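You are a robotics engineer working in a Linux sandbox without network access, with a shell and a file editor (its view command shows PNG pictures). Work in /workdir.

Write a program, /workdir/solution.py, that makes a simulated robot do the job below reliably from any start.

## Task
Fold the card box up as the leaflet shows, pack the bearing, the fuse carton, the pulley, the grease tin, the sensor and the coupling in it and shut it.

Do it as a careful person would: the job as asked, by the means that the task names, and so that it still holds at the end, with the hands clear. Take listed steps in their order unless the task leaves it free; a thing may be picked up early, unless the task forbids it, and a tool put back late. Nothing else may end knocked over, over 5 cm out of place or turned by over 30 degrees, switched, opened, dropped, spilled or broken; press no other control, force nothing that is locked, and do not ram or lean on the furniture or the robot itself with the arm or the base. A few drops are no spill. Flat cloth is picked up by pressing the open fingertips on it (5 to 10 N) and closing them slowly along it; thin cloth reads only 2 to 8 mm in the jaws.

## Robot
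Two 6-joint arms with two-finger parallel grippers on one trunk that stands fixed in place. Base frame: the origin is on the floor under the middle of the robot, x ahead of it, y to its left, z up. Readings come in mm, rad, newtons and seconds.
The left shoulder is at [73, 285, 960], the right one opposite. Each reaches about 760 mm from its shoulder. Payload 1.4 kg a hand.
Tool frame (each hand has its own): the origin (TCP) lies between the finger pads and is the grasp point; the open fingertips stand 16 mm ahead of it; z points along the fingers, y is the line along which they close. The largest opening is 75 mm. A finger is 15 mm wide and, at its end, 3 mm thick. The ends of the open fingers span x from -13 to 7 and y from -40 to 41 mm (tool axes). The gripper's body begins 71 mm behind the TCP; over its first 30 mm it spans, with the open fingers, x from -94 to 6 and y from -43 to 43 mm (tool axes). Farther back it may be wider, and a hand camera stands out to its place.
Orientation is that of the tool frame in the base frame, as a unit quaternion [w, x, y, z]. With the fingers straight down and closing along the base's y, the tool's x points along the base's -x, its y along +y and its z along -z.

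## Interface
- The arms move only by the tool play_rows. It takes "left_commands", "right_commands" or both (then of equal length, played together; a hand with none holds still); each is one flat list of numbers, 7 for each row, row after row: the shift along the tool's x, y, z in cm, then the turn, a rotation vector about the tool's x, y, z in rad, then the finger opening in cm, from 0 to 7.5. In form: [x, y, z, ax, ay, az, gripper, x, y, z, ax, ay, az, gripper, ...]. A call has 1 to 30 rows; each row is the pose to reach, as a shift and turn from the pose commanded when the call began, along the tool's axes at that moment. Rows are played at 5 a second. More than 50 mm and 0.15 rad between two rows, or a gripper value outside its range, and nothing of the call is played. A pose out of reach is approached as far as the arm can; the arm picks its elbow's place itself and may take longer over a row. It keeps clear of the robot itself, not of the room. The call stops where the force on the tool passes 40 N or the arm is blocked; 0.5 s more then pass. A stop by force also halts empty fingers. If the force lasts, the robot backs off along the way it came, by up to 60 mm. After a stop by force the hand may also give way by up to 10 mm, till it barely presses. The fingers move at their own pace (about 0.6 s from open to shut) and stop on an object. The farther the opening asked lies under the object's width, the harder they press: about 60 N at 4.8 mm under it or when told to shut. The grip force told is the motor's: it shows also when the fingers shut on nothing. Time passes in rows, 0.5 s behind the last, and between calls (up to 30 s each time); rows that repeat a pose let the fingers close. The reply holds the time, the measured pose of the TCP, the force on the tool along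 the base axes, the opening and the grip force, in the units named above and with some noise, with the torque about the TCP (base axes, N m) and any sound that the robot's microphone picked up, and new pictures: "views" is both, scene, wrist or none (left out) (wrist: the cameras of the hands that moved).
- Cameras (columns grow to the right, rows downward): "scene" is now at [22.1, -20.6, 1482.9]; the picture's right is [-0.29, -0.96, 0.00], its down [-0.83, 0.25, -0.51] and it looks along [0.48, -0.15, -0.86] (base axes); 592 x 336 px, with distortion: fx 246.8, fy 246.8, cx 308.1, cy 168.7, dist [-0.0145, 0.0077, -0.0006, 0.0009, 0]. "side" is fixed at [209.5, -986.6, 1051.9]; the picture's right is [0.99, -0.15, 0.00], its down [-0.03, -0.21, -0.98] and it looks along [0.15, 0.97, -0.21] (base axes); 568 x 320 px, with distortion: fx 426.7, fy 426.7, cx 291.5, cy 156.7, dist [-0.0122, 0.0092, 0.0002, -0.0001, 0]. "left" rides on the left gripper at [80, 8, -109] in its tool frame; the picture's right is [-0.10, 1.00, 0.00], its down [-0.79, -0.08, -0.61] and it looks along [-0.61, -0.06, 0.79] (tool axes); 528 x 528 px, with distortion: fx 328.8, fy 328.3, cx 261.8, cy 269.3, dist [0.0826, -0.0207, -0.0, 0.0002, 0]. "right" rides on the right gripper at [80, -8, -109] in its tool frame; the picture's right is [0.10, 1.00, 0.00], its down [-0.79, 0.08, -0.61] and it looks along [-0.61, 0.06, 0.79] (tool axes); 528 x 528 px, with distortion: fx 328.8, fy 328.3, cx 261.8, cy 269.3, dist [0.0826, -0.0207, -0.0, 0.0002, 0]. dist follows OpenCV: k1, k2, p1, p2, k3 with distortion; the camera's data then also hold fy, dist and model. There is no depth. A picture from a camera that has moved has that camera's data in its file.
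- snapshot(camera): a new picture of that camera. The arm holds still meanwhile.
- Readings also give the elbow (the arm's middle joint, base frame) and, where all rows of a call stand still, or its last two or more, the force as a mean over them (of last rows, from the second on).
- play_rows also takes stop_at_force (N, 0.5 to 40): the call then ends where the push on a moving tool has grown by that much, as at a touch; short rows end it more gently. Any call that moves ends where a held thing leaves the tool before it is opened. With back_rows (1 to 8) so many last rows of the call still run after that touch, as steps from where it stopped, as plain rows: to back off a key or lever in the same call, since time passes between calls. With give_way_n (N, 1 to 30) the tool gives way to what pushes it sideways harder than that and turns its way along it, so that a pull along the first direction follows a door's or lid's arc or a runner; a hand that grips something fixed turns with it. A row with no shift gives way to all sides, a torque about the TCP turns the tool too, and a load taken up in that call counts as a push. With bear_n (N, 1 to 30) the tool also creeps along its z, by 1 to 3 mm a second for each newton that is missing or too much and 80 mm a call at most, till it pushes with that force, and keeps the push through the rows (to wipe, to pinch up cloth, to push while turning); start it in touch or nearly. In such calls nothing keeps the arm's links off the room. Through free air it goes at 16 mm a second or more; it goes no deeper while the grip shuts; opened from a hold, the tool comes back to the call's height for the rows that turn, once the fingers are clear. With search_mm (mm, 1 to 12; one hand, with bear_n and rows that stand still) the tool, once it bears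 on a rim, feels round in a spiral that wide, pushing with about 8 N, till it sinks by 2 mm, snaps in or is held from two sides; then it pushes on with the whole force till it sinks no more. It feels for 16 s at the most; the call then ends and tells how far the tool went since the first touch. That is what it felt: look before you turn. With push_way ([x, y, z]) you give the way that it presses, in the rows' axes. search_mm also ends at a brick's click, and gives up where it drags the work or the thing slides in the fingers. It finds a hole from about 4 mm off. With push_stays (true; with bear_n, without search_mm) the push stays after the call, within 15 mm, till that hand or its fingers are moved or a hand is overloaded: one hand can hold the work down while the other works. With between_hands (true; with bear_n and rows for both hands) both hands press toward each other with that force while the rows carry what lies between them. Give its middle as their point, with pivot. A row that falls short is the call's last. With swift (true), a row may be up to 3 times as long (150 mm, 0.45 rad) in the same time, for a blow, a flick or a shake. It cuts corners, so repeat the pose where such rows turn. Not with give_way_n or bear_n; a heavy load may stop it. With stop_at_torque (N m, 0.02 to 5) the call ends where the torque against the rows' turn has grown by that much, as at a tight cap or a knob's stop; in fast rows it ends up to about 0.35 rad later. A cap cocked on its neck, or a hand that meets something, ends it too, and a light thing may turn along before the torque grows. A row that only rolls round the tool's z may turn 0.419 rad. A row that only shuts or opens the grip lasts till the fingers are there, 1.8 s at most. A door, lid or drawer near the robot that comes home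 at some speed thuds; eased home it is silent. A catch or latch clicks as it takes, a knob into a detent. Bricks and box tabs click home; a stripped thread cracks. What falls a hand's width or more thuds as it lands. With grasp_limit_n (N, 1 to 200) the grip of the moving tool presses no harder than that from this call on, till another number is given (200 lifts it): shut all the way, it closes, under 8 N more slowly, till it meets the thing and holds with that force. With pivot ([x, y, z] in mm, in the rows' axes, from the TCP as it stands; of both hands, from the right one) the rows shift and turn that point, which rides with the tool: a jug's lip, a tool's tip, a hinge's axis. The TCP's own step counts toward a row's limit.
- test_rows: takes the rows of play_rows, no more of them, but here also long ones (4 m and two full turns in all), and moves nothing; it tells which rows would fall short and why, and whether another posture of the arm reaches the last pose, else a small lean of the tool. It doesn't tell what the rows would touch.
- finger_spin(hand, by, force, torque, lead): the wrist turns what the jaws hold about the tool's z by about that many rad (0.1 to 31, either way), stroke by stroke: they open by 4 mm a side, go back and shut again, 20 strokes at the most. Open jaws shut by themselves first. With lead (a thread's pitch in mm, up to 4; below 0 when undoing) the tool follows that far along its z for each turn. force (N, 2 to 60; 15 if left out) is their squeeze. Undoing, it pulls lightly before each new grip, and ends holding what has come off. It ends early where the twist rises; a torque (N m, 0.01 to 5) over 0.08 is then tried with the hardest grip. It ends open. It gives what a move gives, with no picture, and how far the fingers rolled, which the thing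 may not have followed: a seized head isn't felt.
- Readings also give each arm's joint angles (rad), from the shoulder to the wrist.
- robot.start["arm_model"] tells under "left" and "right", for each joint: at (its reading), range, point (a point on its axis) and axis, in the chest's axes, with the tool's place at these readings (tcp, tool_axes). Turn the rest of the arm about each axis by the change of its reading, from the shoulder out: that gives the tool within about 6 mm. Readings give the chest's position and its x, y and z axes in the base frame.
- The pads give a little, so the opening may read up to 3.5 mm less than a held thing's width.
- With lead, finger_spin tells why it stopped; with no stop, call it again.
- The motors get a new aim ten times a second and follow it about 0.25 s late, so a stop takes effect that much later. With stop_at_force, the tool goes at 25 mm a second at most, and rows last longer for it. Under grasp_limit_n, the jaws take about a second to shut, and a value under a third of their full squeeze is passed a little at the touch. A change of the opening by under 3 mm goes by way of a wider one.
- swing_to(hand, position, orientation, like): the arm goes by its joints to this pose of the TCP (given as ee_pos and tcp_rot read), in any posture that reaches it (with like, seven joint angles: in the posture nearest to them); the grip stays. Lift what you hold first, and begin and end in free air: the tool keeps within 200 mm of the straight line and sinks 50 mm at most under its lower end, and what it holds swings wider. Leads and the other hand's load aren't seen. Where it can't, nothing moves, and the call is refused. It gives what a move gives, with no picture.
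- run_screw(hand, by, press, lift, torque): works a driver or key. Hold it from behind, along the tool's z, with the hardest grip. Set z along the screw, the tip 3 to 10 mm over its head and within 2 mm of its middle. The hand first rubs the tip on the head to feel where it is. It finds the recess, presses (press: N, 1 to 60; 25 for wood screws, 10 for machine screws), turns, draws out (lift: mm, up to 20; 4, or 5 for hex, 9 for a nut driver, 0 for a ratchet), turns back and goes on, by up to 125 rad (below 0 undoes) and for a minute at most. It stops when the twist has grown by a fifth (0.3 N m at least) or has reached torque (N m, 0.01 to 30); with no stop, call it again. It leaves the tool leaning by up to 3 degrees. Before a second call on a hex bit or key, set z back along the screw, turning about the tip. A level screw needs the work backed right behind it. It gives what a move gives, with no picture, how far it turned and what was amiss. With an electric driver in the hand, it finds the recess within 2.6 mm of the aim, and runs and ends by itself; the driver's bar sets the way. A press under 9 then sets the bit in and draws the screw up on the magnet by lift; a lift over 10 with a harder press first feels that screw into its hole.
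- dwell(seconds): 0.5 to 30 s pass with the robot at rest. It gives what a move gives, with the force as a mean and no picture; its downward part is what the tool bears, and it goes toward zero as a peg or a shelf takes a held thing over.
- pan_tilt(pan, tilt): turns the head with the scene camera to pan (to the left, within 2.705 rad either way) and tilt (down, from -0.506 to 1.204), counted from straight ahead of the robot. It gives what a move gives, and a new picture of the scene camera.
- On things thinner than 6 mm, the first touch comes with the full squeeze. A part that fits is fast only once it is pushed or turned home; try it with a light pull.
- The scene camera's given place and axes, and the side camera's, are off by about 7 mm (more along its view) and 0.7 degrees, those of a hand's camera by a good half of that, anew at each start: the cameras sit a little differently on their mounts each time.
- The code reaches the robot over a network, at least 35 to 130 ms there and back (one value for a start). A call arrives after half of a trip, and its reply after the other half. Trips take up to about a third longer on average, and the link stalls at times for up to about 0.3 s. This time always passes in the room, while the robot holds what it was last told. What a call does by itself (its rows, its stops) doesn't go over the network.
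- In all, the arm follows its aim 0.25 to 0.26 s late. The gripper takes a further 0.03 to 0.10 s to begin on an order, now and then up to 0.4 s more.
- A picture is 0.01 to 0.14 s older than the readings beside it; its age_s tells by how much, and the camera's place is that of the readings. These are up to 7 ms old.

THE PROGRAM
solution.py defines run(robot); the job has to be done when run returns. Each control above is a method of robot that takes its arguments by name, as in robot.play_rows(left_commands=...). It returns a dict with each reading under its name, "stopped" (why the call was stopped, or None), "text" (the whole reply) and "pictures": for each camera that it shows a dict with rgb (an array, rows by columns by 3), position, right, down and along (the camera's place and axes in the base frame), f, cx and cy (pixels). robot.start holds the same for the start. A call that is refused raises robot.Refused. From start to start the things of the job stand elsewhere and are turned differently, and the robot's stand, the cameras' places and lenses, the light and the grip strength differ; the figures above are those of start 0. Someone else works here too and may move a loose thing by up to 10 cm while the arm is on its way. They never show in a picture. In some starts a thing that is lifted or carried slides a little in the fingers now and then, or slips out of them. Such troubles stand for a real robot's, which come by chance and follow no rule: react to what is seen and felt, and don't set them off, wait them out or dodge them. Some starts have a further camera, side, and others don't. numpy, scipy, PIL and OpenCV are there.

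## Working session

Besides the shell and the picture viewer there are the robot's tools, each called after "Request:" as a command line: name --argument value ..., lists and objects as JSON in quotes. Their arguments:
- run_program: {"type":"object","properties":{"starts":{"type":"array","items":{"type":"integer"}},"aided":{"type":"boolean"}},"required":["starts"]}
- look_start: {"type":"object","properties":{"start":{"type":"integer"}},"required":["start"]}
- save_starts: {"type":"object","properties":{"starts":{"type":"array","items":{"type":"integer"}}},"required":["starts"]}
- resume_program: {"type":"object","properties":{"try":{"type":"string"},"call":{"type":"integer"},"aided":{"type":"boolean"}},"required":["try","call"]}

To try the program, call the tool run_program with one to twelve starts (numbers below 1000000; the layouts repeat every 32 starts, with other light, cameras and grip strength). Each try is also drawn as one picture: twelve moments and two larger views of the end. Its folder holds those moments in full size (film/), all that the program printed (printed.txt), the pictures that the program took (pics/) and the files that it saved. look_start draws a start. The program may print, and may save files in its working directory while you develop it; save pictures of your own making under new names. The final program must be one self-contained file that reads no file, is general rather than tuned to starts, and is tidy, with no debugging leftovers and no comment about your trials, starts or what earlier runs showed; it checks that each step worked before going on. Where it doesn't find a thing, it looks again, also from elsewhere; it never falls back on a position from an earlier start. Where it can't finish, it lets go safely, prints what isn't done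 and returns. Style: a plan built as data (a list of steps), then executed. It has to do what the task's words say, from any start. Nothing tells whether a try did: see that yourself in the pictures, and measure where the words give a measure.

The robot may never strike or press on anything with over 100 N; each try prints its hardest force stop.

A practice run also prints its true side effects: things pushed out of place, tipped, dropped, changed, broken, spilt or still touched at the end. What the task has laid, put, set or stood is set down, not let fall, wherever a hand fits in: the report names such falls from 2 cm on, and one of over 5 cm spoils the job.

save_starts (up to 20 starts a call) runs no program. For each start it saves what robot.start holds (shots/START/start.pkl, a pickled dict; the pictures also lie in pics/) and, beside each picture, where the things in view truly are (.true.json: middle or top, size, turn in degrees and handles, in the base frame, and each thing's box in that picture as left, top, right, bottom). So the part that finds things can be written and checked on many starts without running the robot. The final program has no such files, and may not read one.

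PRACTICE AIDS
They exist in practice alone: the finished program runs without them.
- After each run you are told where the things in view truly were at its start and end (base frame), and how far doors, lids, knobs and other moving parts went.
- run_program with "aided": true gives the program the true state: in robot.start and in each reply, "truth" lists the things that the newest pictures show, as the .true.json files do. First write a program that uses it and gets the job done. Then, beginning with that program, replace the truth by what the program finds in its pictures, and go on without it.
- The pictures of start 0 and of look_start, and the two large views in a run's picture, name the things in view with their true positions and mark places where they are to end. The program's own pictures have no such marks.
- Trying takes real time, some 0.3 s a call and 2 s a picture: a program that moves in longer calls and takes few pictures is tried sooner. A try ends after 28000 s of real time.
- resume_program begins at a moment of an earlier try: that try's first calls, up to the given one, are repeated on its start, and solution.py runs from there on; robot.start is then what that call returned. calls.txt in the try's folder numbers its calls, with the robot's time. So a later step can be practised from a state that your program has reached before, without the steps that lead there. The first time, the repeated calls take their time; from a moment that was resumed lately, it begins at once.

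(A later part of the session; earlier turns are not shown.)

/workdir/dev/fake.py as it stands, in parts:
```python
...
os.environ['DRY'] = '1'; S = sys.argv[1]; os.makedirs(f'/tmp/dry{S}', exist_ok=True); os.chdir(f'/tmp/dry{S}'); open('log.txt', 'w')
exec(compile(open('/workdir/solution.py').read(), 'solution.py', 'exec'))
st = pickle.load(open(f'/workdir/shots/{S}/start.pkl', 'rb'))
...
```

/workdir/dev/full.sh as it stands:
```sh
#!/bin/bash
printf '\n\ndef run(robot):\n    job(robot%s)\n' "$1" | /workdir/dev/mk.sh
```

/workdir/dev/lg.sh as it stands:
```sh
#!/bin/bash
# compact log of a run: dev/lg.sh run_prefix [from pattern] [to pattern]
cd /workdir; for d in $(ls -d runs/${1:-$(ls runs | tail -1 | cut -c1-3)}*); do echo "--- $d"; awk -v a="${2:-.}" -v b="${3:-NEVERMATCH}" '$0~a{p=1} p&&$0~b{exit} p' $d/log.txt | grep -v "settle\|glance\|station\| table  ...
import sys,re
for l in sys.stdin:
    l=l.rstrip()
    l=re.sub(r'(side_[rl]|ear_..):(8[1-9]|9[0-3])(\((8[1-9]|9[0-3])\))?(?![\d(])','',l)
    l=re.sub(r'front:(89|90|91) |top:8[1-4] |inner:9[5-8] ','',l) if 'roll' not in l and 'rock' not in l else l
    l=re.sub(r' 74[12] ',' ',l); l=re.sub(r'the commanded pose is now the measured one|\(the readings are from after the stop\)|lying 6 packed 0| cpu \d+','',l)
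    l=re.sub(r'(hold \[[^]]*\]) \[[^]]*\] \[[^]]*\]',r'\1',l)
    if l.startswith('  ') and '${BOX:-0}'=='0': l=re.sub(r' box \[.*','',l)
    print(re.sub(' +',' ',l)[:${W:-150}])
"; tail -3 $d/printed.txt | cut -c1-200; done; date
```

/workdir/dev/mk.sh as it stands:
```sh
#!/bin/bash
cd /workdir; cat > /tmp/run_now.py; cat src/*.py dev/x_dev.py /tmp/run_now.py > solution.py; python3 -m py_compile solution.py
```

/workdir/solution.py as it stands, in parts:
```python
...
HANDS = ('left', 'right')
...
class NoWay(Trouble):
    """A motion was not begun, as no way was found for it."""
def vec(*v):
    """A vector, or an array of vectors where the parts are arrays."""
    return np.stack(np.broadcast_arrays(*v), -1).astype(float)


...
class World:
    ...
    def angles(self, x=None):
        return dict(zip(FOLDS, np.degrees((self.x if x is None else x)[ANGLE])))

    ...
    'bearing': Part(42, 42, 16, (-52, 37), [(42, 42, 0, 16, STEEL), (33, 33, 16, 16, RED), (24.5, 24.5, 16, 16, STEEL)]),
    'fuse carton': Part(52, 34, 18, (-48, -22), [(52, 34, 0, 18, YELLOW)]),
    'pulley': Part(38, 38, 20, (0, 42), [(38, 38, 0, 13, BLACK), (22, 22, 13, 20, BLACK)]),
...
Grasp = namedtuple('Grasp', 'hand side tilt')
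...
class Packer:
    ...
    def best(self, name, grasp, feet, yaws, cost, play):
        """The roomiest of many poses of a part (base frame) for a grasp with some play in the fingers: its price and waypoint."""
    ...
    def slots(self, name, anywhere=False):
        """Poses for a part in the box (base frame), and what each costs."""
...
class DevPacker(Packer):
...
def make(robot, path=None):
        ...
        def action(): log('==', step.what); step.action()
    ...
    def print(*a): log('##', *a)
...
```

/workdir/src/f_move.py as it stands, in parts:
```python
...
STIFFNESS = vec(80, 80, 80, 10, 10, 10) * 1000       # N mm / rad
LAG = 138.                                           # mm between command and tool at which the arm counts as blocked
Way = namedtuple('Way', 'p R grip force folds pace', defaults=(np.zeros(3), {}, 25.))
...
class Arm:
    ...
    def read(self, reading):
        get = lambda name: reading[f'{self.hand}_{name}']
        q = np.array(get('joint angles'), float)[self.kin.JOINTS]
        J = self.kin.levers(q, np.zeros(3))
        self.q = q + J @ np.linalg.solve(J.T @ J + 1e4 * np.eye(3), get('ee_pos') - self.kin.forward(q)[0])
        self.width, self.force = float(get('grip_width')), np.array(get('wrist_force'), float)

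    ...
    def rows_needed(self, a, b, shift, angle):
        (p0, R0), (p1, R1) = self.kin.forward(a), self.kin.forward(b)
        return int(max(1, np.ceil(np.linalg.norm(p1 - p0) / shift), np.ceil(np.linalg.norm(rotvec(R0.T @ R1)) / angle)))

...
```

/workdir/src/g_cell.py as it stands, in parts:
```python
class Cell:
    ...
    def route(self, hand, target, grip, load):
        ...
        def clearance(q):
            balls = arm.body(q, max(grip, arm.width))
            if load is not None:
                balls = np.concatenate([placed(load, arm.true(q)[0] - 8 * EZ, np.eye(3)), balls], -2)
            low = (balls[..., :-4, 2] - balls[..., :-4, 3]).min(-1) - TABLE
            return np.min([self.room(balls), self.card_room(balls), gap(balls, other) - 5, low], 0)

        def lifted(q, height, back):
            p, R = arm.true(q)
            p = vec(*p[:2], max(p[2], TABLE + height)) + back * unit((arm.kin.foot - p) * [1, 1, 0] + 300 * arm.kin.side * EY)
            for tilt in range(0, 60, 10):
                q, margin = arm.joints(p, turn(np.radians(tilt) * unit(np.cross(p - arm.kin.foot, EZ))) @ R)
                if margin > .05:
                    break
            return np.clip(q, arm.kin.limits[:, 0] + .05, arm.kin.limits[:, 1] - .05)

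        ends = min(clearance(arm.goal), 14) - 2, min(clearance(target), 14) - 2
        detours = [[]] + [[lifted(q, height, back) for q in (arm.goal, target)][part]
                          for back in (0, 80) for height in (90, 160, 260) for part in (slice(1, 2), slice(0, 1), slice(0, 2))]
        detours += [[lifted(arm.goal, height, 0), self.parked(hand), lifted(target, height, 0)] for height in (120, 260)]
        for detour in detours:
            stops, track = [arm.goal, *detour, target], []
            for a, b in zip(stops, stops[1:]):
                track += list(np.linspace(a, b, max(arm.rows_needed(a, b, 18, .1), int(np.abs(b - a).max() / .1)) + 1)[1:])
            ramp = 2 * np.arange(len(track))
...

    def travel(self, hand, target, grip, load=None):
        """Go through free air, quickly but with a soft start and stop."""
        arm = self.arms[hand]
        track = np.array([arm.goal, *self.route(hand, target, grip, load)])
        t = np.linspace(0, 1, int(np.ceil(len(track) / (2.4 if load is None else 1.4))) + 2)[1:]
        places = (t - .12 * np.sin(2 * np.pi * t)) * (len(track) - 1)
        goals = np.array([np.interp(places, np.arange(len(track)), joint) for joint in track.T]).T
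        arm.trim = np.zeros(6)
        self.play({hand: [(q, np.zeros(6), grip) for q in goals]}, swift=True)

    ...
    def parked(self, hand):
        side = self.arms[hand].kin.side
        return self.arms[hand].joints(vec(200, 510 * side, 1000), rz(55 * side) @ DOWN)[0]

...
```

```bash
cd /workdir; for s in 1 2 3 7; do echo "-- $s"; grep -A14 "== lift the front" runs/073_start$s/log.txt | grep "table at\|pry\|^>" | cut -c1-130 | head -14; done; ls runs/073_start7 | head -30
```

```text
-- 1
> 255 right p [95 0 86] z [-13 0 -99] x [0 -100 0]
> 268 left p [-20 -164 34] z [17 12 -98] x [98 -2 17] hold [0 -22 5] [-33 -34 -88] [91 -35 -21] -20
  278 table at [-22 -159 4] err [-2 3 0] felt [1 0 -6] w 47.9 hold [6 -4 -5] ear_fr:82 side_r:83 ear_fl:76 side_l:84 ear_br:87 box
  279 pry 0.82 at [-22 -139 40] err [-2 8 6] felt [2 5 -2] w 48.4 hold [6 -6 -5] inner:11 top:12 front:15 ear_fl:76 ear_fr:82 side
  282 table at [-20 -161 4] err [0 1 -1] felt [0 0 -3] w 47.9 hold [6 -5 -5] front:2 ear_fr:82 side_r:83 ear_fl:76 side_l:84 ear_b
  283 pry 0.23 at [-22 -110 49] err [-2 32 5] felt [1 2 -1] w 47.9 hold [7 -6 -5] ear_fl:77 front:4 ear_fr:82 side_r:83 side_l:84 
  286 table at [-21 -161 4] err [-1 1 -1] felt [0 0 -5] w 47.9 hold [6 -4 -6] front:3 ear_fr:82 side_r:83 ear_fl:77 side_l:84 ear_
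  287 pry 0.73 at [-21 -131 51] err [-1 11 8] felt [2 4 -3] w 48.4 hold [7 -5 -5] inner:10 top:11 front:27 ear_fl:77 ear_fr:82 sid
> 299 left p [-20 -164 34] z [17 12 -98] x [98 -2 17] hold [0 -22 5] [-33 -34 -88] [91 -35 -21] -20
  309 table at [-20 -161 4] err [0 1 0] felt [0 0 -5] w 48.2 hold [0 -1 -5] front:3 ear_fr:82 side_r:83 ear_fl:77 side_l:84 ear_br
  310 pry 0.83 at [-19 -140 42] err [1 7 8] felt [1 5 -2] w 48.4 hold [1 -2 -5] inner:5 top:6 front:21 ear_fl:77 ear_fr:82 side_r:
  313 table at [-20 -162 4] err [0 0 -1] felt [0 0 -5] w 47.9 hold [1 0 -5] front:3 ear_fr:82 ear_fl:77 side_r:83 side_l:84 ear_br
  314 pry 0.76 at [-21 -133 51] err [-1 10 7] felt [1 4 -2] w 48.4 hold [1 -1 -5] inner:8 top:9 front:28 ear_fl:77 ear_fr:82 side_
> 326 left p [0 -162 46] z [62 11 -78] x [-79 9 -61] hold [54 22 4] [-27 -16 -95] [92 -34 -21] -20
-- 2
> 249 right p [95 0 86] z [-11 0 -99] x [0 -100 0]
> 263 left p [-20 -164 34] z [17 12 -98] x [98 -2 17] hold [0 0 5] [-55 -15 -82] [75 -52 -41] -20
  271 table at [-19 -163 3] err [1 -1 -1] felt [-1 0 -3] w 48.0 hold [8 4 -3] side_r:84 ear_br:81 ear_fl:79 ear_fr:81 box [457 86 
  272 pry 0.91 at [-22 -143 35] err [-2 4 3] felt [1 5 -1] w 48.4 hold [8 2 -4] inner:10 top:11 front:14 ear_fl:79 side_r:84 ear_b
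  275 table at [-20 -164 2] err [0 -2 -1] felt [0 0 -4] w 48.0 hold [8 5 -3] side_r:84 ear_br:81 ear_fl:79 ear_fr:81 box [458 86 7
  276 pry -0.04 at [-14 -95 47] err [6 47 5] felt [1 0 -2] w 48.0 hold [8 3 -3] ear_fl:79 side_r:84 ear_br:80 ear_fr:81 box [459 8
  279 table at [-20 -163 3] err [0 -1 -1] felt [1 0 -6] w 48.0 hold [8 6 -3] side_r:84 ear_br:80 ear_fl:79 ear_fr:81 box [459 85 7
  280 pry 0.02 at [-16 -97 46] err [4 45 4] felt [1 0 -2] w 48.0 hold [8 4 -3] ear_fl:79 side_r:84 ear_br:80 ear_fr:81 box [459 85
> 304 left p [-20 -164 34] z [17 12 -98] x [98 -2 17] hold [0 0 5] [-55 -16 -82] [75 -52 -41] -20
  312 table at [-21 -163 3] err [-1 -1 -1] felt [0 0 -5] w 48.0 hold [1 -1 -4] side_r:84 ear_fl:78 ear_br:80 side_l:83 box [460 83
  313 pry 0.91 at [-21 -144 35] err [-1 4 3] felt [1 6 -1] w 48.4 hold [1 -4 -5] inner:9 top:10 front:15 ear_fl:78 side_r:84 ear_b
  316 table at [-19 -163 3] err [1 -1 -1] felt [-1 0 -3] w 48.0 hold [1 0 -4] front:2 side_r:84 ear_fl:78 ear_br:80 side_l:83 box 
  317 pry 0.12 at [-16 -103 49] err [4 39 7] felt [1 1 -3] w 48.0 hold [1 -4 -5] ear_fl:78 side_r:84 ear_fr:81 ear_br:80 side_l:83
  320 table at [-19 -164 2] err [1 -2 -1] felt [0 0 -3] w 48.0 hold [1 2 -3] side_r:84 ear_fl:78 ear_br:80 side_l:83 box [460 83 7
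-- 3
> 429 left p [94 0 86] z [-8 0 -100] x [0 -100 0]
> 442 left p [-20 -164 33] z [0 12 -99] x [100 0 0] hold [0 0 6] [-63 -23 -75] [77 -30 -56] -15
  452 table at [-21 -163 2] err [-1 -1 -1] felt [0 0 -4] w 47.9 hold [1 -5 -6] side_r:85 ear_fr:84 ear_br:80 ear_fl:82 box [431 19
> 464 left p [-20 -164 34] z [17 12 -98] x [98 -2 17] hold [0 -22 4] [-45 -9 -89] [43 -89 -13] -16
  474 table at [-21 -163 3] err [-1 -1 0] felt [1 1 -7] w 47.9 hold [13 -8 -7] ear_fr:84 side_r:85 ear_fl:82 ear_br:80 side_l:78 b
  475 pry 0.82 at [-24 -140 39] err [-4 7 6] felt [2 5 -3] w 48.5 hold [13 -10 -7] inner:11 top:12 ear_fr:84 front:15 side_r:85 ea
  478 table at [-21 -164 3] err [-1 -2 -1] felt [1 0 -6] w 47.9 hold [13 -8 -7] ear_fr:84 side_r:85 ear_fl:82 ear_br:80 side_l:78 
  479 pry 0.74 at [-24 -131 51] err [-4 11 8] felt [3 4 -6] w 48.1 hold [13 -9 -7] inner:5 top:5 ear_fr:84 front:16 ear_fl:82 side
> 491 left p [-20 -164 34] z [17 12 -98] x [98 -2 17] hold [0 -22 4] [-45 -9 -89] [44 -89 -13] -16
  501 table at [-22 -159 4] err [-2 3 0] felt [0 0 -5] w 47.9 hold [4 -7 -7] front:4 ear_fr:84 side_r:85 ear_fl:83 side_l:80 ear_b
  502 pry 0.81 at [-21 -139 39] err [-1 8 6] felt [1 5 -2] w 48.5 hold [6 -6 -6] inner:6 top:8 front:22 ear_fr:84 ear_fl:82 side_r
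  505 table at [-20 -161 4] err [0 1 -1] felt [-1 -1 -2] w 48.0 hold [7 -5 -7] front:3 ear_fr:84 side_r:85 ear_fl:82 side_l:80 ear
  506 pry 0.76 at [-21 -132 49] err [-1 10 6] felt [1 4 -2] w 48.4 hold [7 -6 -6] inner:10 top:11 front:25 ear_fr:84 ear_fl:82 sid
> 518 right p [15 -162 48] z [-62 11 -78] x [79 9 -61] hold [-54 -44 3] [24 1 -97] [3 -100 0] -20
-- 7
> 284 left p [-96 0 86] z [16 0 -99] x [0 -100 0]
> 297 left p [-20 -164 34] z [17 12 -98] x [98 -2 17] hold [0 0 5] [-55 -14 -82] [74 -53 -41] -19
  307 table at [-20 -160 6] err [0 1 2] felt [1 1 -7] w 47.9 hold [3 -2 -5] side_r:89 ear_br:88 ear_fr:84 ear_fl:81 box [444 119 7
  308 pry 0.07 at [-16 -102 48] err [4 45 12] felt [2 1 -3] w 47.9 hold [3 -3 -5] ear_fl:81 side_r:89 ear_br:88 ear_fr:84 box [444
  311 table at [-25 -163 6] err [-5 -2 -1] felt [2 0 -7] w 47.9 hold [3 -3 -5] side_r:89 ear_br:88 ear_fr:84 ear_fl:81 box [444 11
  312 pry 0.05 at [-17 -101 48] err [3 46 12] felt [2 1 -4] w 47.9 hold [4 -4 -6] ear_fl:80 side_r:89 ear_br:87 ear_fr:84 box [445
  315 table at [-24 -162 6] err [-4 0 -1] felt [2 0 -7] w 47.9 hold [3 -3 -5] side_r:89 ear_br:87 ear_fr:84 ear_fl:80 box [445 118
  316 pry 0.02 at [-17 -99 48] err [3 48 12] felt [2 1 -5] w 47.9 hold [4 -4 -5] ear_fl:80 side_r:89 ear_br:87 ear_fr:84 box [445 
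> 340 left p [-20 -164 34] z [17 12 -98] x [98 -2 17] hold [0 0 5] [-55 -14 -82] [74 -53 -41] -19
  349 table at [-19 -164 5] err [1 -2 1] felt [1 1 -6] w 47.9 hold [5 2 -5] side_r:89 ear_br:87 ear_fr:84 ear_fl:80 box [445 118 7
  350 pry 0.10 at [-17 -103 45] err [3 44 10] felt [2 1 -2] w 47.9 hold [5 0 -6] ear_fl:80 side_r:89 ear_br:87 ear_fr:84 box [446 
  353 table at [-23 -164 5] err [-3 -2 -1] felt [2 1 -7] w 47.9 hold [6 2 -5] side_r:89 ear_br:87 ear_fr:84 ear_fl:80 box [446 118
  354 pry -0.01 at [-16 -98 47] err [4 49 12] felt [2 1 -3] w 47.9 hold [6 0 -5] ear_fl:80 side_r:89 ear_br:87 ear_fr:84 box [446 
  357 table at [-23 -163 5] err [-3 -1 -1] felt [2 0 -8] w 47.9 hold [6 1 -5] side_r:89 ear_br:87 ear_fr:84 ear_fl:80 box [446 118
calls.txt
film
film.png
log.txt
p004_scene.pkl
p006_left.pkl
p008_left.pkl
p010_left.pkl
p012_left.pkl
p014_left.pkl
p016_left.pkl
p018_left.pkl
p020_left.pkl
p022_left.pkl
p025_right.pkl
p027_right.pkl
p029_right.pkl
p031_right.pkl
p033_right.pkl
p035_right.pkl
p037_right.pkl
p039_right.pkl
p041_right.pkl
p043_scene.pkl
p044_scene.pkl
p046_left.pkl
p050_scene.pkl
p052_left.pkl
p055_right.pkl
p058_left.pkl
```

```bash
cd /workdir; for s in 1 2 3 7 9 11; do d=runs/073_start$s; echo "-- $s $(grep SURVEY $d/log.txt | tail -1 | cut -c1-40)  pics $(ls $d/p*.pkl | wc -l)"; ls -l --time-style=+%H:%M:%S $d/p004_scene.pkl $d/log.txt | awk '{print $6,$7}' | tr '\n' ' '; echo; done; ls -l --time-style=+%H:%M:%S runs/073_start3/state_*.pkl | awk '{print $6,$7}' | sed 's/runs.*state_//' | sort | awk 'NR%4==0' | tr '\n' ' '; grep SURVEY runs/073_start3/log.txt | awk 'NR%4==0{print $2,$4,$6}' | tr '\n' ';'; du -sh runs; df -h /workdir | tail -1
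```

```text
-- 1 SURVEY 377 t 957 cpu 128 [437 91 -113] [  pics 101
20:43:08 runs/073_start1/log.txt 20:24:00 runs/073_start1/p004_scene.pkl 
-- 2 SURVEY 712 t 1856 cpu 244 [389 101 -105]  pics 185
21:01:18 runs/073_start2/log.txt 20:24:26 runs/073_start2/p004_scene.pkl 
-- 3 SURVEY 965 t 2574 cpu 497 [447 136 -27]   pics 247
21:20:32 runs/073_start3/log.txt 20:23:57 runs/073_start3/p004_scene.pkl 
-- 7 SURVEY 465 t 1144 cpu 129 [459 119 -99]   pics 134
20:46:33 runs/073_start7/log.txt 20:23:57 runs/073_start7/p004_scene.pkl 
-- 9   pics 10
20:25:17 runs/073_start9/log.txt 20:24:24 runs/073_start9/p004_scene.pkl 
-- 11 SURVEY 210 t 498 cpu 94 [396 121 -112] [  pics 68
20:34:17 runs/073_start11/log.txt 20:23:57 runs/073_start11/p004_scene.pkl 
20:30:04 124.pkl 20:34:32 214.pkl 20:37:57 284.pkl 20:41:29 355.pkl 20:44:13 408.pkl 20:49:29 491.pkl 20:56:09 592.pkl 21:01:52 657.pkl 21:08:29 756.pkl 21:13:07 833.pkl 21:17:36 912.pkl 124 267 42;214 498 60;284 685 81;355 869 104;408 1019 150;491 1268 208;592 1569 281;657 1790 363;756 2043 427;833 2244 455;912 2444 479;1.8G	runs
/dev/vda        252G  3.4G   78G   5% /
```

```bash
cd /workdir; for s in 1 2 3 7 11; do echo "-- $s"; awk '/== lift the (right|left) side/{p=1} /== (raise|fold|lift the front)/{p=0} p' runs/073_start$s/log.txt | grep "table at\|pry\|^>\|SURVEY\|##" | sed 's/ box .*//; s/ felt [^]]*\]//; s/ w 4[0-9.]*//; s/hold \(\[[^]]*\]\) \[.*\] -/hold \1 -/; s/lying.*//' | cut -c1-110; done | head -150
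```

```text
-- 1
> 45 right p [127 20 33] z [-12 0 -99] x [0 -100 0] hold [-36 0 6] -20
  54 table at [123 19 2] err [-2 -1 -1] hold [-7 -2 -4] 
  55 pry 0.02 at [36 32 21] err [-77 12 9] hold [-3 -1 -1] 
  58 table at [124 19 2] err [-1 -1 -1] hold [-7 -4 -4] 
  59 pry -0.00 at [35 33 22] err [-79 13 9] hold [-3 -2 -1] 
  62 table at [124 19 2] err [-1 -1 -1] hold [-8 -5 -4] 
  63 pry 0.06 at [40 27 24] err [-74 7 11] hold [-3 -2 -1] side_r:4
  66 table at [124 19 2] err [-1 -1 -1] hold [-8 -4 -4] side_r:4
  67 pry 0.83 at [102 20 25] err [-12 0 12] hold [-3 -2 -1] side_r:43
  70 table at [125 19 2] err [0 -1 -1] hold [-7 -5 -4] side_r:17
  71 pry 0.31 at [61 21 27] err [-51 1 11] hold [-3 -1 -1] side_r:104
  75 table at [123 20 2] err [-2 0 -1] hold [-2 -7 -3] side_r:46
  76 pry 0.42 at [68 26 13] err [-44 6 -2] hold [1 -5 0] side_r:103 side_l:2
## lift the right side: the edge of the side_r keeps slipping
SURVEY 89 t 174 cpu 22 [310 75 -73] [ 0.6  1.8 -0.2] side_r:50(50) 
> 113 left p [-127 20 33] z [12 0 -99] x [0 -100 0] hold [18 0 6] -19
  121 table at [-125 19 3] err [0 -1 0] hold [4 -6 -6] side_r:87 ear_br:-13 ear_fr:-13
  122 pry 0.91 at [-108 20 14] err [6 0 1] hold [1 -3 -4] side_l:26 side_r:87 ear_br:-13 ear_fr:-13
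  125 table at [-127 18 3] err [-2 -2 -1] hold [5 -6 -6] side_l:9 side_r:87 ear_br:-13 ear_fr:-13
  126 pry 0.84 at [-99 19 22] err [13 -1 6] hold [1 -3 -4] side_l:50 side_r:87 ear_br:-13 ear_fr:-13
SURVEY 138 t 300 cpu 36 [310 77 -74] [-0.   3.1 -0.5] side_r:86(87) side_l:24(25) ear_fr:-14(-13) ear_br:-13(-
-- 2
> 44 right p [127 -20 34] z [-12 17 -98] x [-2 -98 -17] hold [-36 0 5] -20
  52 table at [124 -26 4] err [-1 -6 0] hold [-4 -7 -5] 
  53 pry 0.92 at [107 -26 17] err [-7 -6 3] hold [-1 -4 -3] side_r:26
  56 table at [126 -26 3] err [1 -6 -1] hold [-4 -7 -4] side_r:9
  57 pry 0.58 at [79 -26 34] err [-33 -6 17] hold [-2 -4 -3] side_r:79
SURVEY 69 t 143 cpu 22 [348 156 -63] [-1.9  7.5 -0.3] side_r:44(46) 
> 92 left p [-127 20 34] z [12 -17 -98] x [-2 -98 17] hold [36 0 5] -20
  100 table at [-125 20 3] err [-1 0 -1] hold [4 -4 -3] side_r:85 ear_fr:-7 ear_br:-7
  101 pry 0.90 at [-108 21 14] err [6 1 0] hold [2 -2 -1] side_l:23 side_r:85 ear_fr:-7 ear_br:-7
  104 table at [-125 18 3] err [0 -2 -1] hold [6 -3 -3] side_l:7 side_r:85 ear_fr:-7 ear_br:-7
  105 pry 0.82 at [-98 18 23] err [14 -2 7] hold [2 -2 -1] side_l:50 side_r:85 ear_fr:-7 ear_br:-7
SURVEY 117 t 272 cpu 32 [349 155 -64] [-2.   5.9  0. ] side_r:84(85) side_l:22(23) ear_fr:-5(-7) ear_br:-7(-7)
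-- 3
> 46 left p [0 0 63] z [0 0 -100] x [17 -98 0]
## lift the right side: the
SURVEY 59 t 105 cpu 24 [373 181 -94] [8.4 2.5 0.4]  
> 59 right p [127 -20 34] z [-12 17 -98] x [2 98 17] hold [-36 0 4] -20
  65 table at [126 -21 2] err [2 -1 -2] hold [0 -2 -4] 
  66 pry 0.92 at [108 -21 18] err [-6 -1 6] hold [2 -1 -4] side_r:27
  69 table at [126 -21 2] err [2 -1 -1] hold [0 -2 -4] side_r:11
  70 pry 0.25 at [48 -22 34] err [-64 -2 19] hold [2 -1 -4] side_r:119
  74 table at [120 -20 3] err [-5 0 1] hold [0 -3 -4] side_r:41
  75 pry 0.41 at [60 -20 23] err [-52 0 6] hold [3 -2 -3] side_r:108
  79 table at [122 -21 4] err [-3 -1 0] hold [0 -3 -4] side_r:36
  80 pry 0.41 at [60 -19 23] err [-52 1 6] hold [3 -2 -3] side_r:108
  84 table at [122 -21 4] err [-3 -1 -1] hold [0 -2 -4] side_r:37
  85 pry 0.40 at [59 -20 24] err [-53 0 6] hold [3 -2 -3] side_r:109
  89 table at [122 -22 4] err [-3 -2 -1] hold [0 -3 -4] side_r:38
  90 pry 0.39 at [59 -19 24] err [-53 1 7] hold [3 -2 -3] side_r:109
## lift the right side: the edge of the side_r keeps slipping
SURVEY 103 t 210 cpu 37 [378 175 -92] [9.8 2.  0.1] side_r:53(53) 
> 165 left p [-127 0 33] z [12 0 -99] x [0 -100 0] hold [36 0 5] -15
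  172 table at [-125 -1 2] err [0 -1 -1] hold [0 -7 -6] side_r:87 ear_fr:-12 ear_br:-12
  173 pry 0.29 at [-75 4 11] err [39 4 -1] hold [-2 -4 -3] side_l:4 side_r:87 ear_fr:-12 ear_br:-12
## lift the left side: stopped in row 8 (right hand): the arm was blocked (hand on something outside); the com
SURVEY 187 t 430 cpu 56 [377 175 -92] [ 9.3  3.4 -0.2] side_r:85(86) side_l:4(4) ear_fr:-8(-12) ear_br:-12(-12
> 187 left p [-127 0 33] z [12 0 -99] x [0 -100 0] hold [36 0 5] -15
  197 table at [-125 1 2] err [0 1 -1] hold [1 -8 -6] side_l:4 side_r:86 ear_fr:-12 ear_br:-12
  198 pry 0.86 at [-107 3 17] err [7 3 5] hold [-1 -5 -3] side_l:33 side_r:86 ear_fr:-12 ear_br:-12
  201 table at [-126 2 2] err [-1 2 -1] hold [2 -8 -6] side_l:15 side_r:86 ear_fr:-12 ear_br:-12
  202 pry 0.67 at [-94 3 23] err [18 3 8] hold [-1 -5 -3] side_l:62 side_r:86 ear_fr:-12 ear_br:-12
SURVEY 214 t 498 cpu 60 [379 174 -93] [9.8 4.  0.3] side_r:85(86) side_l:33(33) ear_fr:-12(-12) ear_br:-13(-12
-- 7
> 44 left p [0 0 63] z [0 0 -100] x [-94 34 0]
## lift the right side: the
SURVEY 56 t 103 cpu 22 [376 133 -90] [9.9 4.  0.4]  
> 56 right p [127 0 34] z [-12 17 -98] x [-2 -98 -17] hold [-36 0 4] -20
  64 table at [126 2 3] err [1 2 0] hold [-4 -1 -2] 
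  65 pry 0.27 at [47 13 27] err [-67 13 13] hold [-1 -1 -1] side_r:9
  68 table at [128 4 3] err [3 4 -1] hold [-2 -1 -2] side_r:9
  69 pry 0.40 at [63 4 41] err [-51 4 27] hold [-1 -1 -1] side_r:98
  73 table at [122 4 4] err [-3 4 0] hold [-3 -2 -2] side_r:39
  74 pry 0.47 at [66 9 19] err [-48 9 5] hold [-1 -2 -1] side_r:96
  78 table at [123 8 5] err [-2 8 0] hold [-2 -2 -2] side_r:36
  79 pry 0.47 at [66 9 20] err [-48 9 5] hold [-1 -3 -1] side_r:96
  83 table at [123 3 5] err [-2 3 -1] hold [-3 -2 -2] side_r:35
  84 pry 0.47 at [66 9 20] err [-48 9 5] hold [-1 -3 -1] side_r:96
  88 table at [124 6 6] err [0 6 0] hold [-2 -2 -2] side_r:33
  89 pry 0.47 at [66 9 21] err [-48 9 5] hold [-1 -3 -1] side_r:96
## lift the right side: the edge of the side_r keeps slipping
SURVEY 102 t 204 cpu 35 [376 131 -89] [9.9 4.9 0.5] side_r:51(52) 
> 125 left p [-127 20 33] z [12 0 -99] x [0 -100 0] hold [36 0 5] -18
  131 table at [-124 20 4] err [1 0 1] hold [4 -5 -5] side_r:88 ear_fr:-18 ear_br:-18
  132 pry 0.90 at [-108 20 16] err [6 0 2] hold [0 -3 -2] side_l:26 side_r:88 ear_fr:-18 ear_br:-18
  135 table at [-123 19 4] err [1 -1 -1] hold [4 -5 -5] side_l:9 side_r:88 ear_fr:-18 ear_br:-18
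  136 pry 0.76 at [-97 20 26] err [15 0 8] hold [0 -3 -2] side_l:56 side_r:88 ear_fr:-18 ear_br:-18
SURVEY 148 t 331 cpu 45 [377 130 -90] [10.4  4.1  0.2] side_r:87(88) side_l:26(26) ear_fr:-12(-18) ear_br:-17(
-- 11
> 46 left p [0 0 63] z [0 0 -100] x [77 -64 0]
## lift the right side: the
SURVEY 60 t 121 cpu 35 [393 127 -114] [11.9  2.4  0.3]  
> 60 right p [127 0 35] z [-11 34 -93] x [4 94 34] hold [-36 0 5] -20
  68 table at [126 -4 4] err [1 -4 -1] hold [0 -1 -1] 
  69 pry 0.19 at [46 1 42] err [-68 1 28] hold [2 -2 -1] side_r:16
  72 table at [126 -5 4] err [1 -5 -1] hold [0 -2 -1] side_r:16
  73 pry 0.29 at [53 -2 36] err [-61 -2 22] hold [3 -3 -1] side_r:115
  77 table at [121 -2 6] err [-4 -2 1] hold [0 -1 -1] side_r:45
  78 pry 0.31 at [55 -2 36] err [-59 -2 20] hold [2 -1 0] side_r:112
  82 table at [121 -4 6] err [-4 -4 0] hold [-1 -1 -1] side_r:45
  83 pry 0.27 at [52 -2 38] err [-62 -2 22] hold [2 -1 0] side_r:114
  87 table at [122 -4 7] err [-3 -4 0] hold [0 0 -1] side_r:45
  88 pry 0.24 at [50 -2 41] err [-64 -2 24] hold [2 -1 0] side_r:116
  92 table at [122 -3 7] err [-3 -3 -1] hold [0 -1 -1] side_r:46
  93 pry 0.22 at [48 -2 42] err [-66 -2 24] hold [2 -1 0] side_r:117
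## lift the right side: the edge of the side_r keeps slipping
SURVEY 106 t 239 cpu 64 [397 121 -112] [13.5  1.3 -0.1] side_r:60(62) 
> 130 left p [-127 -20 33] z [12 0 -99] x [0 -100 0] hold [36 0 4] -19
  138 table at [-123 -20 4] err [2 0 1] hold [2 -3 -5] side_r:94 ear_fr:-38 ear_br:-38
  139 pry 0.94 at [-111 -21 12] err [3 -1 -2] hold [-2 -2 -3] side_l:21 side_r:94 ear_fr:-38 ear_br:-38
  142 table at [-126 -20 4] err [-1 0 -1] hold [2 -1 -5] side_l:6 side_r:94 ear_fr:-38 ear_br:-38
  143 pry 0.84 at [-103 -20 23] err [9 0 6] hold [-1 -2 -3] side_l:47 side_r:94 ear_fr:-38 ear_br:-38
SURVEY 155 t 368 cpu 78 [397 121 -112] [13.9  1.3 -0.1] side_r:79(94) side_l:21(23) ear_fr:0(-38) ear_br:-31(-
```

```bash
cd /workdir; cp -r src old/src_073; python3 - <<'EOF'
import re
p='src/g_cell.py'; s=open(p).read()
a=s.index("        ends = min(clearance(arm.goal), 14) - 2"); b=s.index("    def travel(self")
s=s[:a]+'''        def leg(i, j):
            a, b = stops[i], stops[j]
            track = np.linspace(a, b, max(arm.rows_needed(a, b, 18, .1), int(np.abs(b - a).max() / .1)) + 1)[1:]
            ramp = 1.5 * np.arange(len(track))
            return list(track) if (clearance(track) > np.minimum(12, np.minimum(spare[i] + ramp, spare[j] + ramp[::-1]))).all() else None

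        low, high = arm.kin.limits.T + [[.05], [-.05]]
        stops = np.array([arm.goal, target, self.parked(hand)] + [
            lifted(q, height, back) for q in (arm.goal, target) for back in (0, 80) for height in (90, 160, 260)])
        for spread in (.08, .2, .4):
            spare, legs = clearance(stops) - 2, {}
            lengths = cdist(stops * SWEEP, stops * SWEEP) + .3
            lengths[:, 2:][:, spare[2:] < 6] = 0
            for _ in range(60):
                distance, before = dijkstra(lengths, indices=0, return_predecessors=True)
                if np.isinf(distance[1]):
                    break
                path = [1]
                while path[0]:
                    path.insert(0, before[path[0]])
                for pair in zip(path, path[1:]):
                    legs[pair] = legs.get(pair) or leg(*pair)
                    if not legs[pair]:
                        lengths[pair] = 0
                        break
                else:
                    return sum((legs[pair] for pair in zip(path, path[1:])), [])
            near = stops[[0, 0, 0, 1, 1, 1, *range(2, 15)] * 2]
            stops = np.vstack([stops[:15], np.clip(near + self.world.random.normal(size=near.shape) * spread / SWEEP, low, high)])
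        raise NoWay(f'no free way for the {hand} hand')

'''+s[b:]
s=s.replace("        for spread in (.08, .2, .4):\n            spare, legs","        for spread in (.12, .25, .4, .4):\n            spare, legs")
s=s.replace("""            return np.clip(q, arm.kin.limits[:, 0] + .05, arm.kin.limits[:, 1] - .05)
""","""            return np.clip(q, low, high)
""")
open(p,'w').write(s)
p='src/f_move.py'; s=open(p).read()
s=s.replace("LAG = 138.  ","SWEEP = vec(1, 1, .8, .5, .5, .3)                    # how much room each joint's turn takes\nLAG = 138.  ")
open(p,'w').write(s)
EOF
cat > /tmp/t_route.py <<'EOF'
import os,sys,pickle,time
os.environ['DRY']='1'; os.chdir('/tmp')
exec(open('/workdir/solution.py').read())
class R: start=dict(time_s=0)
c,l,f,p,plan=make(R,'/workdir/runs/073_start11/state_210.pkl')
class Stop(Exception): pass
def play(tracks,**k):
    for h,t in tracks.items():
        a=c.arms[h]; a.goal=a.q=a.told=t[-1][0].copy(); a.grip=a.width=t[-1][2]
c.play=play; l.glance=lambda h:None; c.wait=lambda s:None
r=c.route
def route(*a):
    t=time.time()
    try: x=r(*a); print('route',a[0],len(x),round(time.time()-t,2)); return x
    except NoWay: print('fail',time.time()-t); raise
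c.route=route
f.homes=plan[3].homes; plan[3].action()
print(open('log.txt').read()[-600:]); os.remove('log.txt')
c,l,f,p,plan=make(R,sorted(glob.glob('/workdir/runs/073_start2/state_7*.pkl'))[-1])
print(c.world.pose,c.lying['fuse carton'],c.packed, {k:round(v) for k,v in c.world.angles().items()})
seen=c.lying.pop('fuse carton')
for hand in HANDS:
  for side in (0,180,90,270):
    print(hand,side,[ (t,round(p.best('fuse carton',Grasp(hand,side,t),seen.foot[None],np.array([seen.yaw]),np.zeros(1),30)[0],1),round(p.best('fuse carton',Grasp(hand,side,t),*p.slots('fuse carton'),7)[0],1)) for t in (0,-10,10,-20,20,-35)].__repr__().replace('np.float64',''))
EOF
dev/full.sh; python3 /tmp/t_route.py; W=150 dev/lg.sh 073_start2 "== pack the bearing" | head -40
```

```text
route right 42 0.07
route left 27 0.72
== raise the left side
  station [396 121 -112]1.1 1 0.9s
> 210 left p [-158 0 45] z [42 0 -91] x [0 -100 0] hold [0 0 3] [-20 6 -98] [29 96 0] -20
   settle right [0 0 0 0 0 0] [-4 -13 8 9 9 9] [0. 0. 0.] [0. 0. 0.]
   settle left [0 0 0 0 0 0] [-4 -13 8 9 -9 9] [0. 0. 0.] [0. 0. 0.]
  210 reached 150.0 at [-58 0 20] err [0 0 0] felt [0 0 -2] w 0.0 hold [0 0 0] 

[ 388.5  100.6 -105.2] Sighting(score=0.9294380794015823, foot=array([ 317.5, -227.5,  744. ]), yaw=np.float64(84.0)) {'bearing': Sighting(score=0.8260916434128401, foot=array([-52.7,  33.3,   3. ]), yaw=np.float64(7.830492562593924))} {'side_r': 90, 'side_l': 90, 'ear_fr': 90, 'ear_fl': 90, 'ear_br': 81, 'ear_bl': 83, 'front': 90, 'top': 84, 'inner': 96, 'back': 34, 'lid': 4, 'wing_r': 86, 'wing_l': 94, 'tuck': 69}
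left 0 [(0, inf, (0.1)), (-10, inf, (0.1)), (10, inf, (0.4)), (-20, inf, (0.1)), (20, inf, (0.5)), (-35, inf, (0.1))]
left 180 [(0, inf, (0.1)), (-10, inf, (0.1)), (10, inf, (0.4)), (-20, inf, (0.1)), (20, inf, (0.5)), (-35, (inf), (0.1))]
left 90 [(0, inf, (1.1)), (-10, inf, (1.1)), (10, inf, (2.9)), (-20, inf, (1.1)), (20, inf, (3.8)), (-35, inf, (1.0))]
left 270 [(0, inf, (1.1)), (-10, inf, (1.1)), (10, inf, (2.9)), (-20, inf, (1.1)), (20, inf, (3.8)), (-35, inf, (1.0))]
right 0 [(0, (inf), inf), (-10, (inf), inf), (10, (inf), (2.4)), (-20, (inf), (0.4)), (20, (inf), (2.8)), (-35, (inf), (2.1))]
right 180 [(0, (inf), inf), (-10, (inf), inf), (10, (inf), (2.4)), (-20, (inf), (0.4)), (20, (inf), (2.8)), (-35, inf, (2.1))]
right 90 [(0, inf, inf), (-10, inf, inf), (10, inf, (4.3)), (-20, inf, (3.7)), (20, inf, (5.2)), (-35, inf, (1.1))]
right 270 [(0, (inf), inf), (-10, (inf), inf), (10, (inf), (4.3)), (-20, (inf), (3.7)), (20, (inf), (5.2)), (-35, (inf), (1.1))]
--- runs/073_start2
== pack the bearing
> 666 left p [0 -73 86] z [0 0 -100] x [-100 0 0]
 671 pinched at [2 -74 34] err [2 0 3] felt [0 0 -3] w 8.8 
 672 slid at [4 -223 36] err [-1 0 4] felt [0 0 -1] w 8.8 
## pack the bearing: the box had to be slid to a better place
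SURVEY 675 t 1780 [387 50 -8] [-0.5 6.4 0.4] ear_br:78 back:37 lid:5(4) wing_r:97 wing_l:90(94) tuck:66(68) 
== pack the bearing
 682 took right at [-48 -188 8] err [-2 3 -1] z [0 0 -100] w 41.1
 689 put right at [-58 36 8] err [-6 -1 0] z [0 0 -100] w 41.1
SURVEY 693 t 1810 [388 50 -8] [-0.4 6.3 0.3] ear_br:73 ear_bl:79 back:36 lid:6(4) wing_r:96 wing_l:88(94) tuck:66(68) lying 5 packed 1
== pack the fuse carton
## pack the fuse carton: no hand can take the fuse carton
SURVEY 694 t 1810 [388 50 -8] [-0.5 6. 0.3] ear_br:71 ear_bl:77 back:36 lid:6(4) wing_r:96 wing_l:75(94) tuck:66(68) lying 5 packed 1
== fold the back right ear in
> 694 left p [0 -73 86] z [0 0 -100] x [-100 0 0]
 697 pinched at [0 -72 26] err [0 1 -6] felt [0 0 3] w 8.8 
 698 slid at [-78 57 27] err [0 3 -5] felt [-1 -1 4] w 8.8 
## fold the back right ear in: the box had to be slid to a better place
SURVEY 707 t 1856 [386 101 -105] [-2.8 8.3 -0.4] back:35(37) lid:5 wing_r:94(95) wing_l:95(94) tuck:70 lying 5 packed 1
== pack the fuse carton
## pack the fuse carton: no hand can take the fuse carton
SURVEY 708 t 1856 [388 100 -105] [-0.6 7.5 -0.3] back:34 lid:4 wing_r:89 wing_l:94 tuck:70 lying 5 packed 1
== pack the fuse carton
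## pack the fuse carton: no hand can take the fuse carton
SURVEY 709 t 1856 [388 100 -105] [-0.7 7.5 -0.2] back:34 lid:4 wing_r:87 wing_l:94 tuck:70 lying 5 packed 1
== pack the fuse carton
## pack the fuse carton: no hand can take the fuse carton
SURVEY 710 t 1856 [389 101 -105] [-0.4 7.5 -0.2] back:34 lid:4 wing_r:86 wing_l:95 tuck:69 lying 5 packed 1
== pack the fuse carton
## pack the fuse carton: no hand can take the fuse carton
SURVEY 711 t 1856 [388 101 -105] [-0.7 7.5 -0.2] back:34 lid:4 wing_r:86 wing_l:94 tuck:69 lying 5 packed 1
== pack the fuse carton
## pack the fuse carton: no hand can take the fuse carton
SURVEY 712 t 1856 [389 101 -105] [-0.5 7.6 -0.2] back:34 lid:4 wing_r:86 wing_l:94 tuck:69 lying 5 packed 1
FAILED could not pack the fuse carton
FAILED could not pack the fuse carton 712 1856.0
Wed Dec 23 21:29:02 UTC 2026
```

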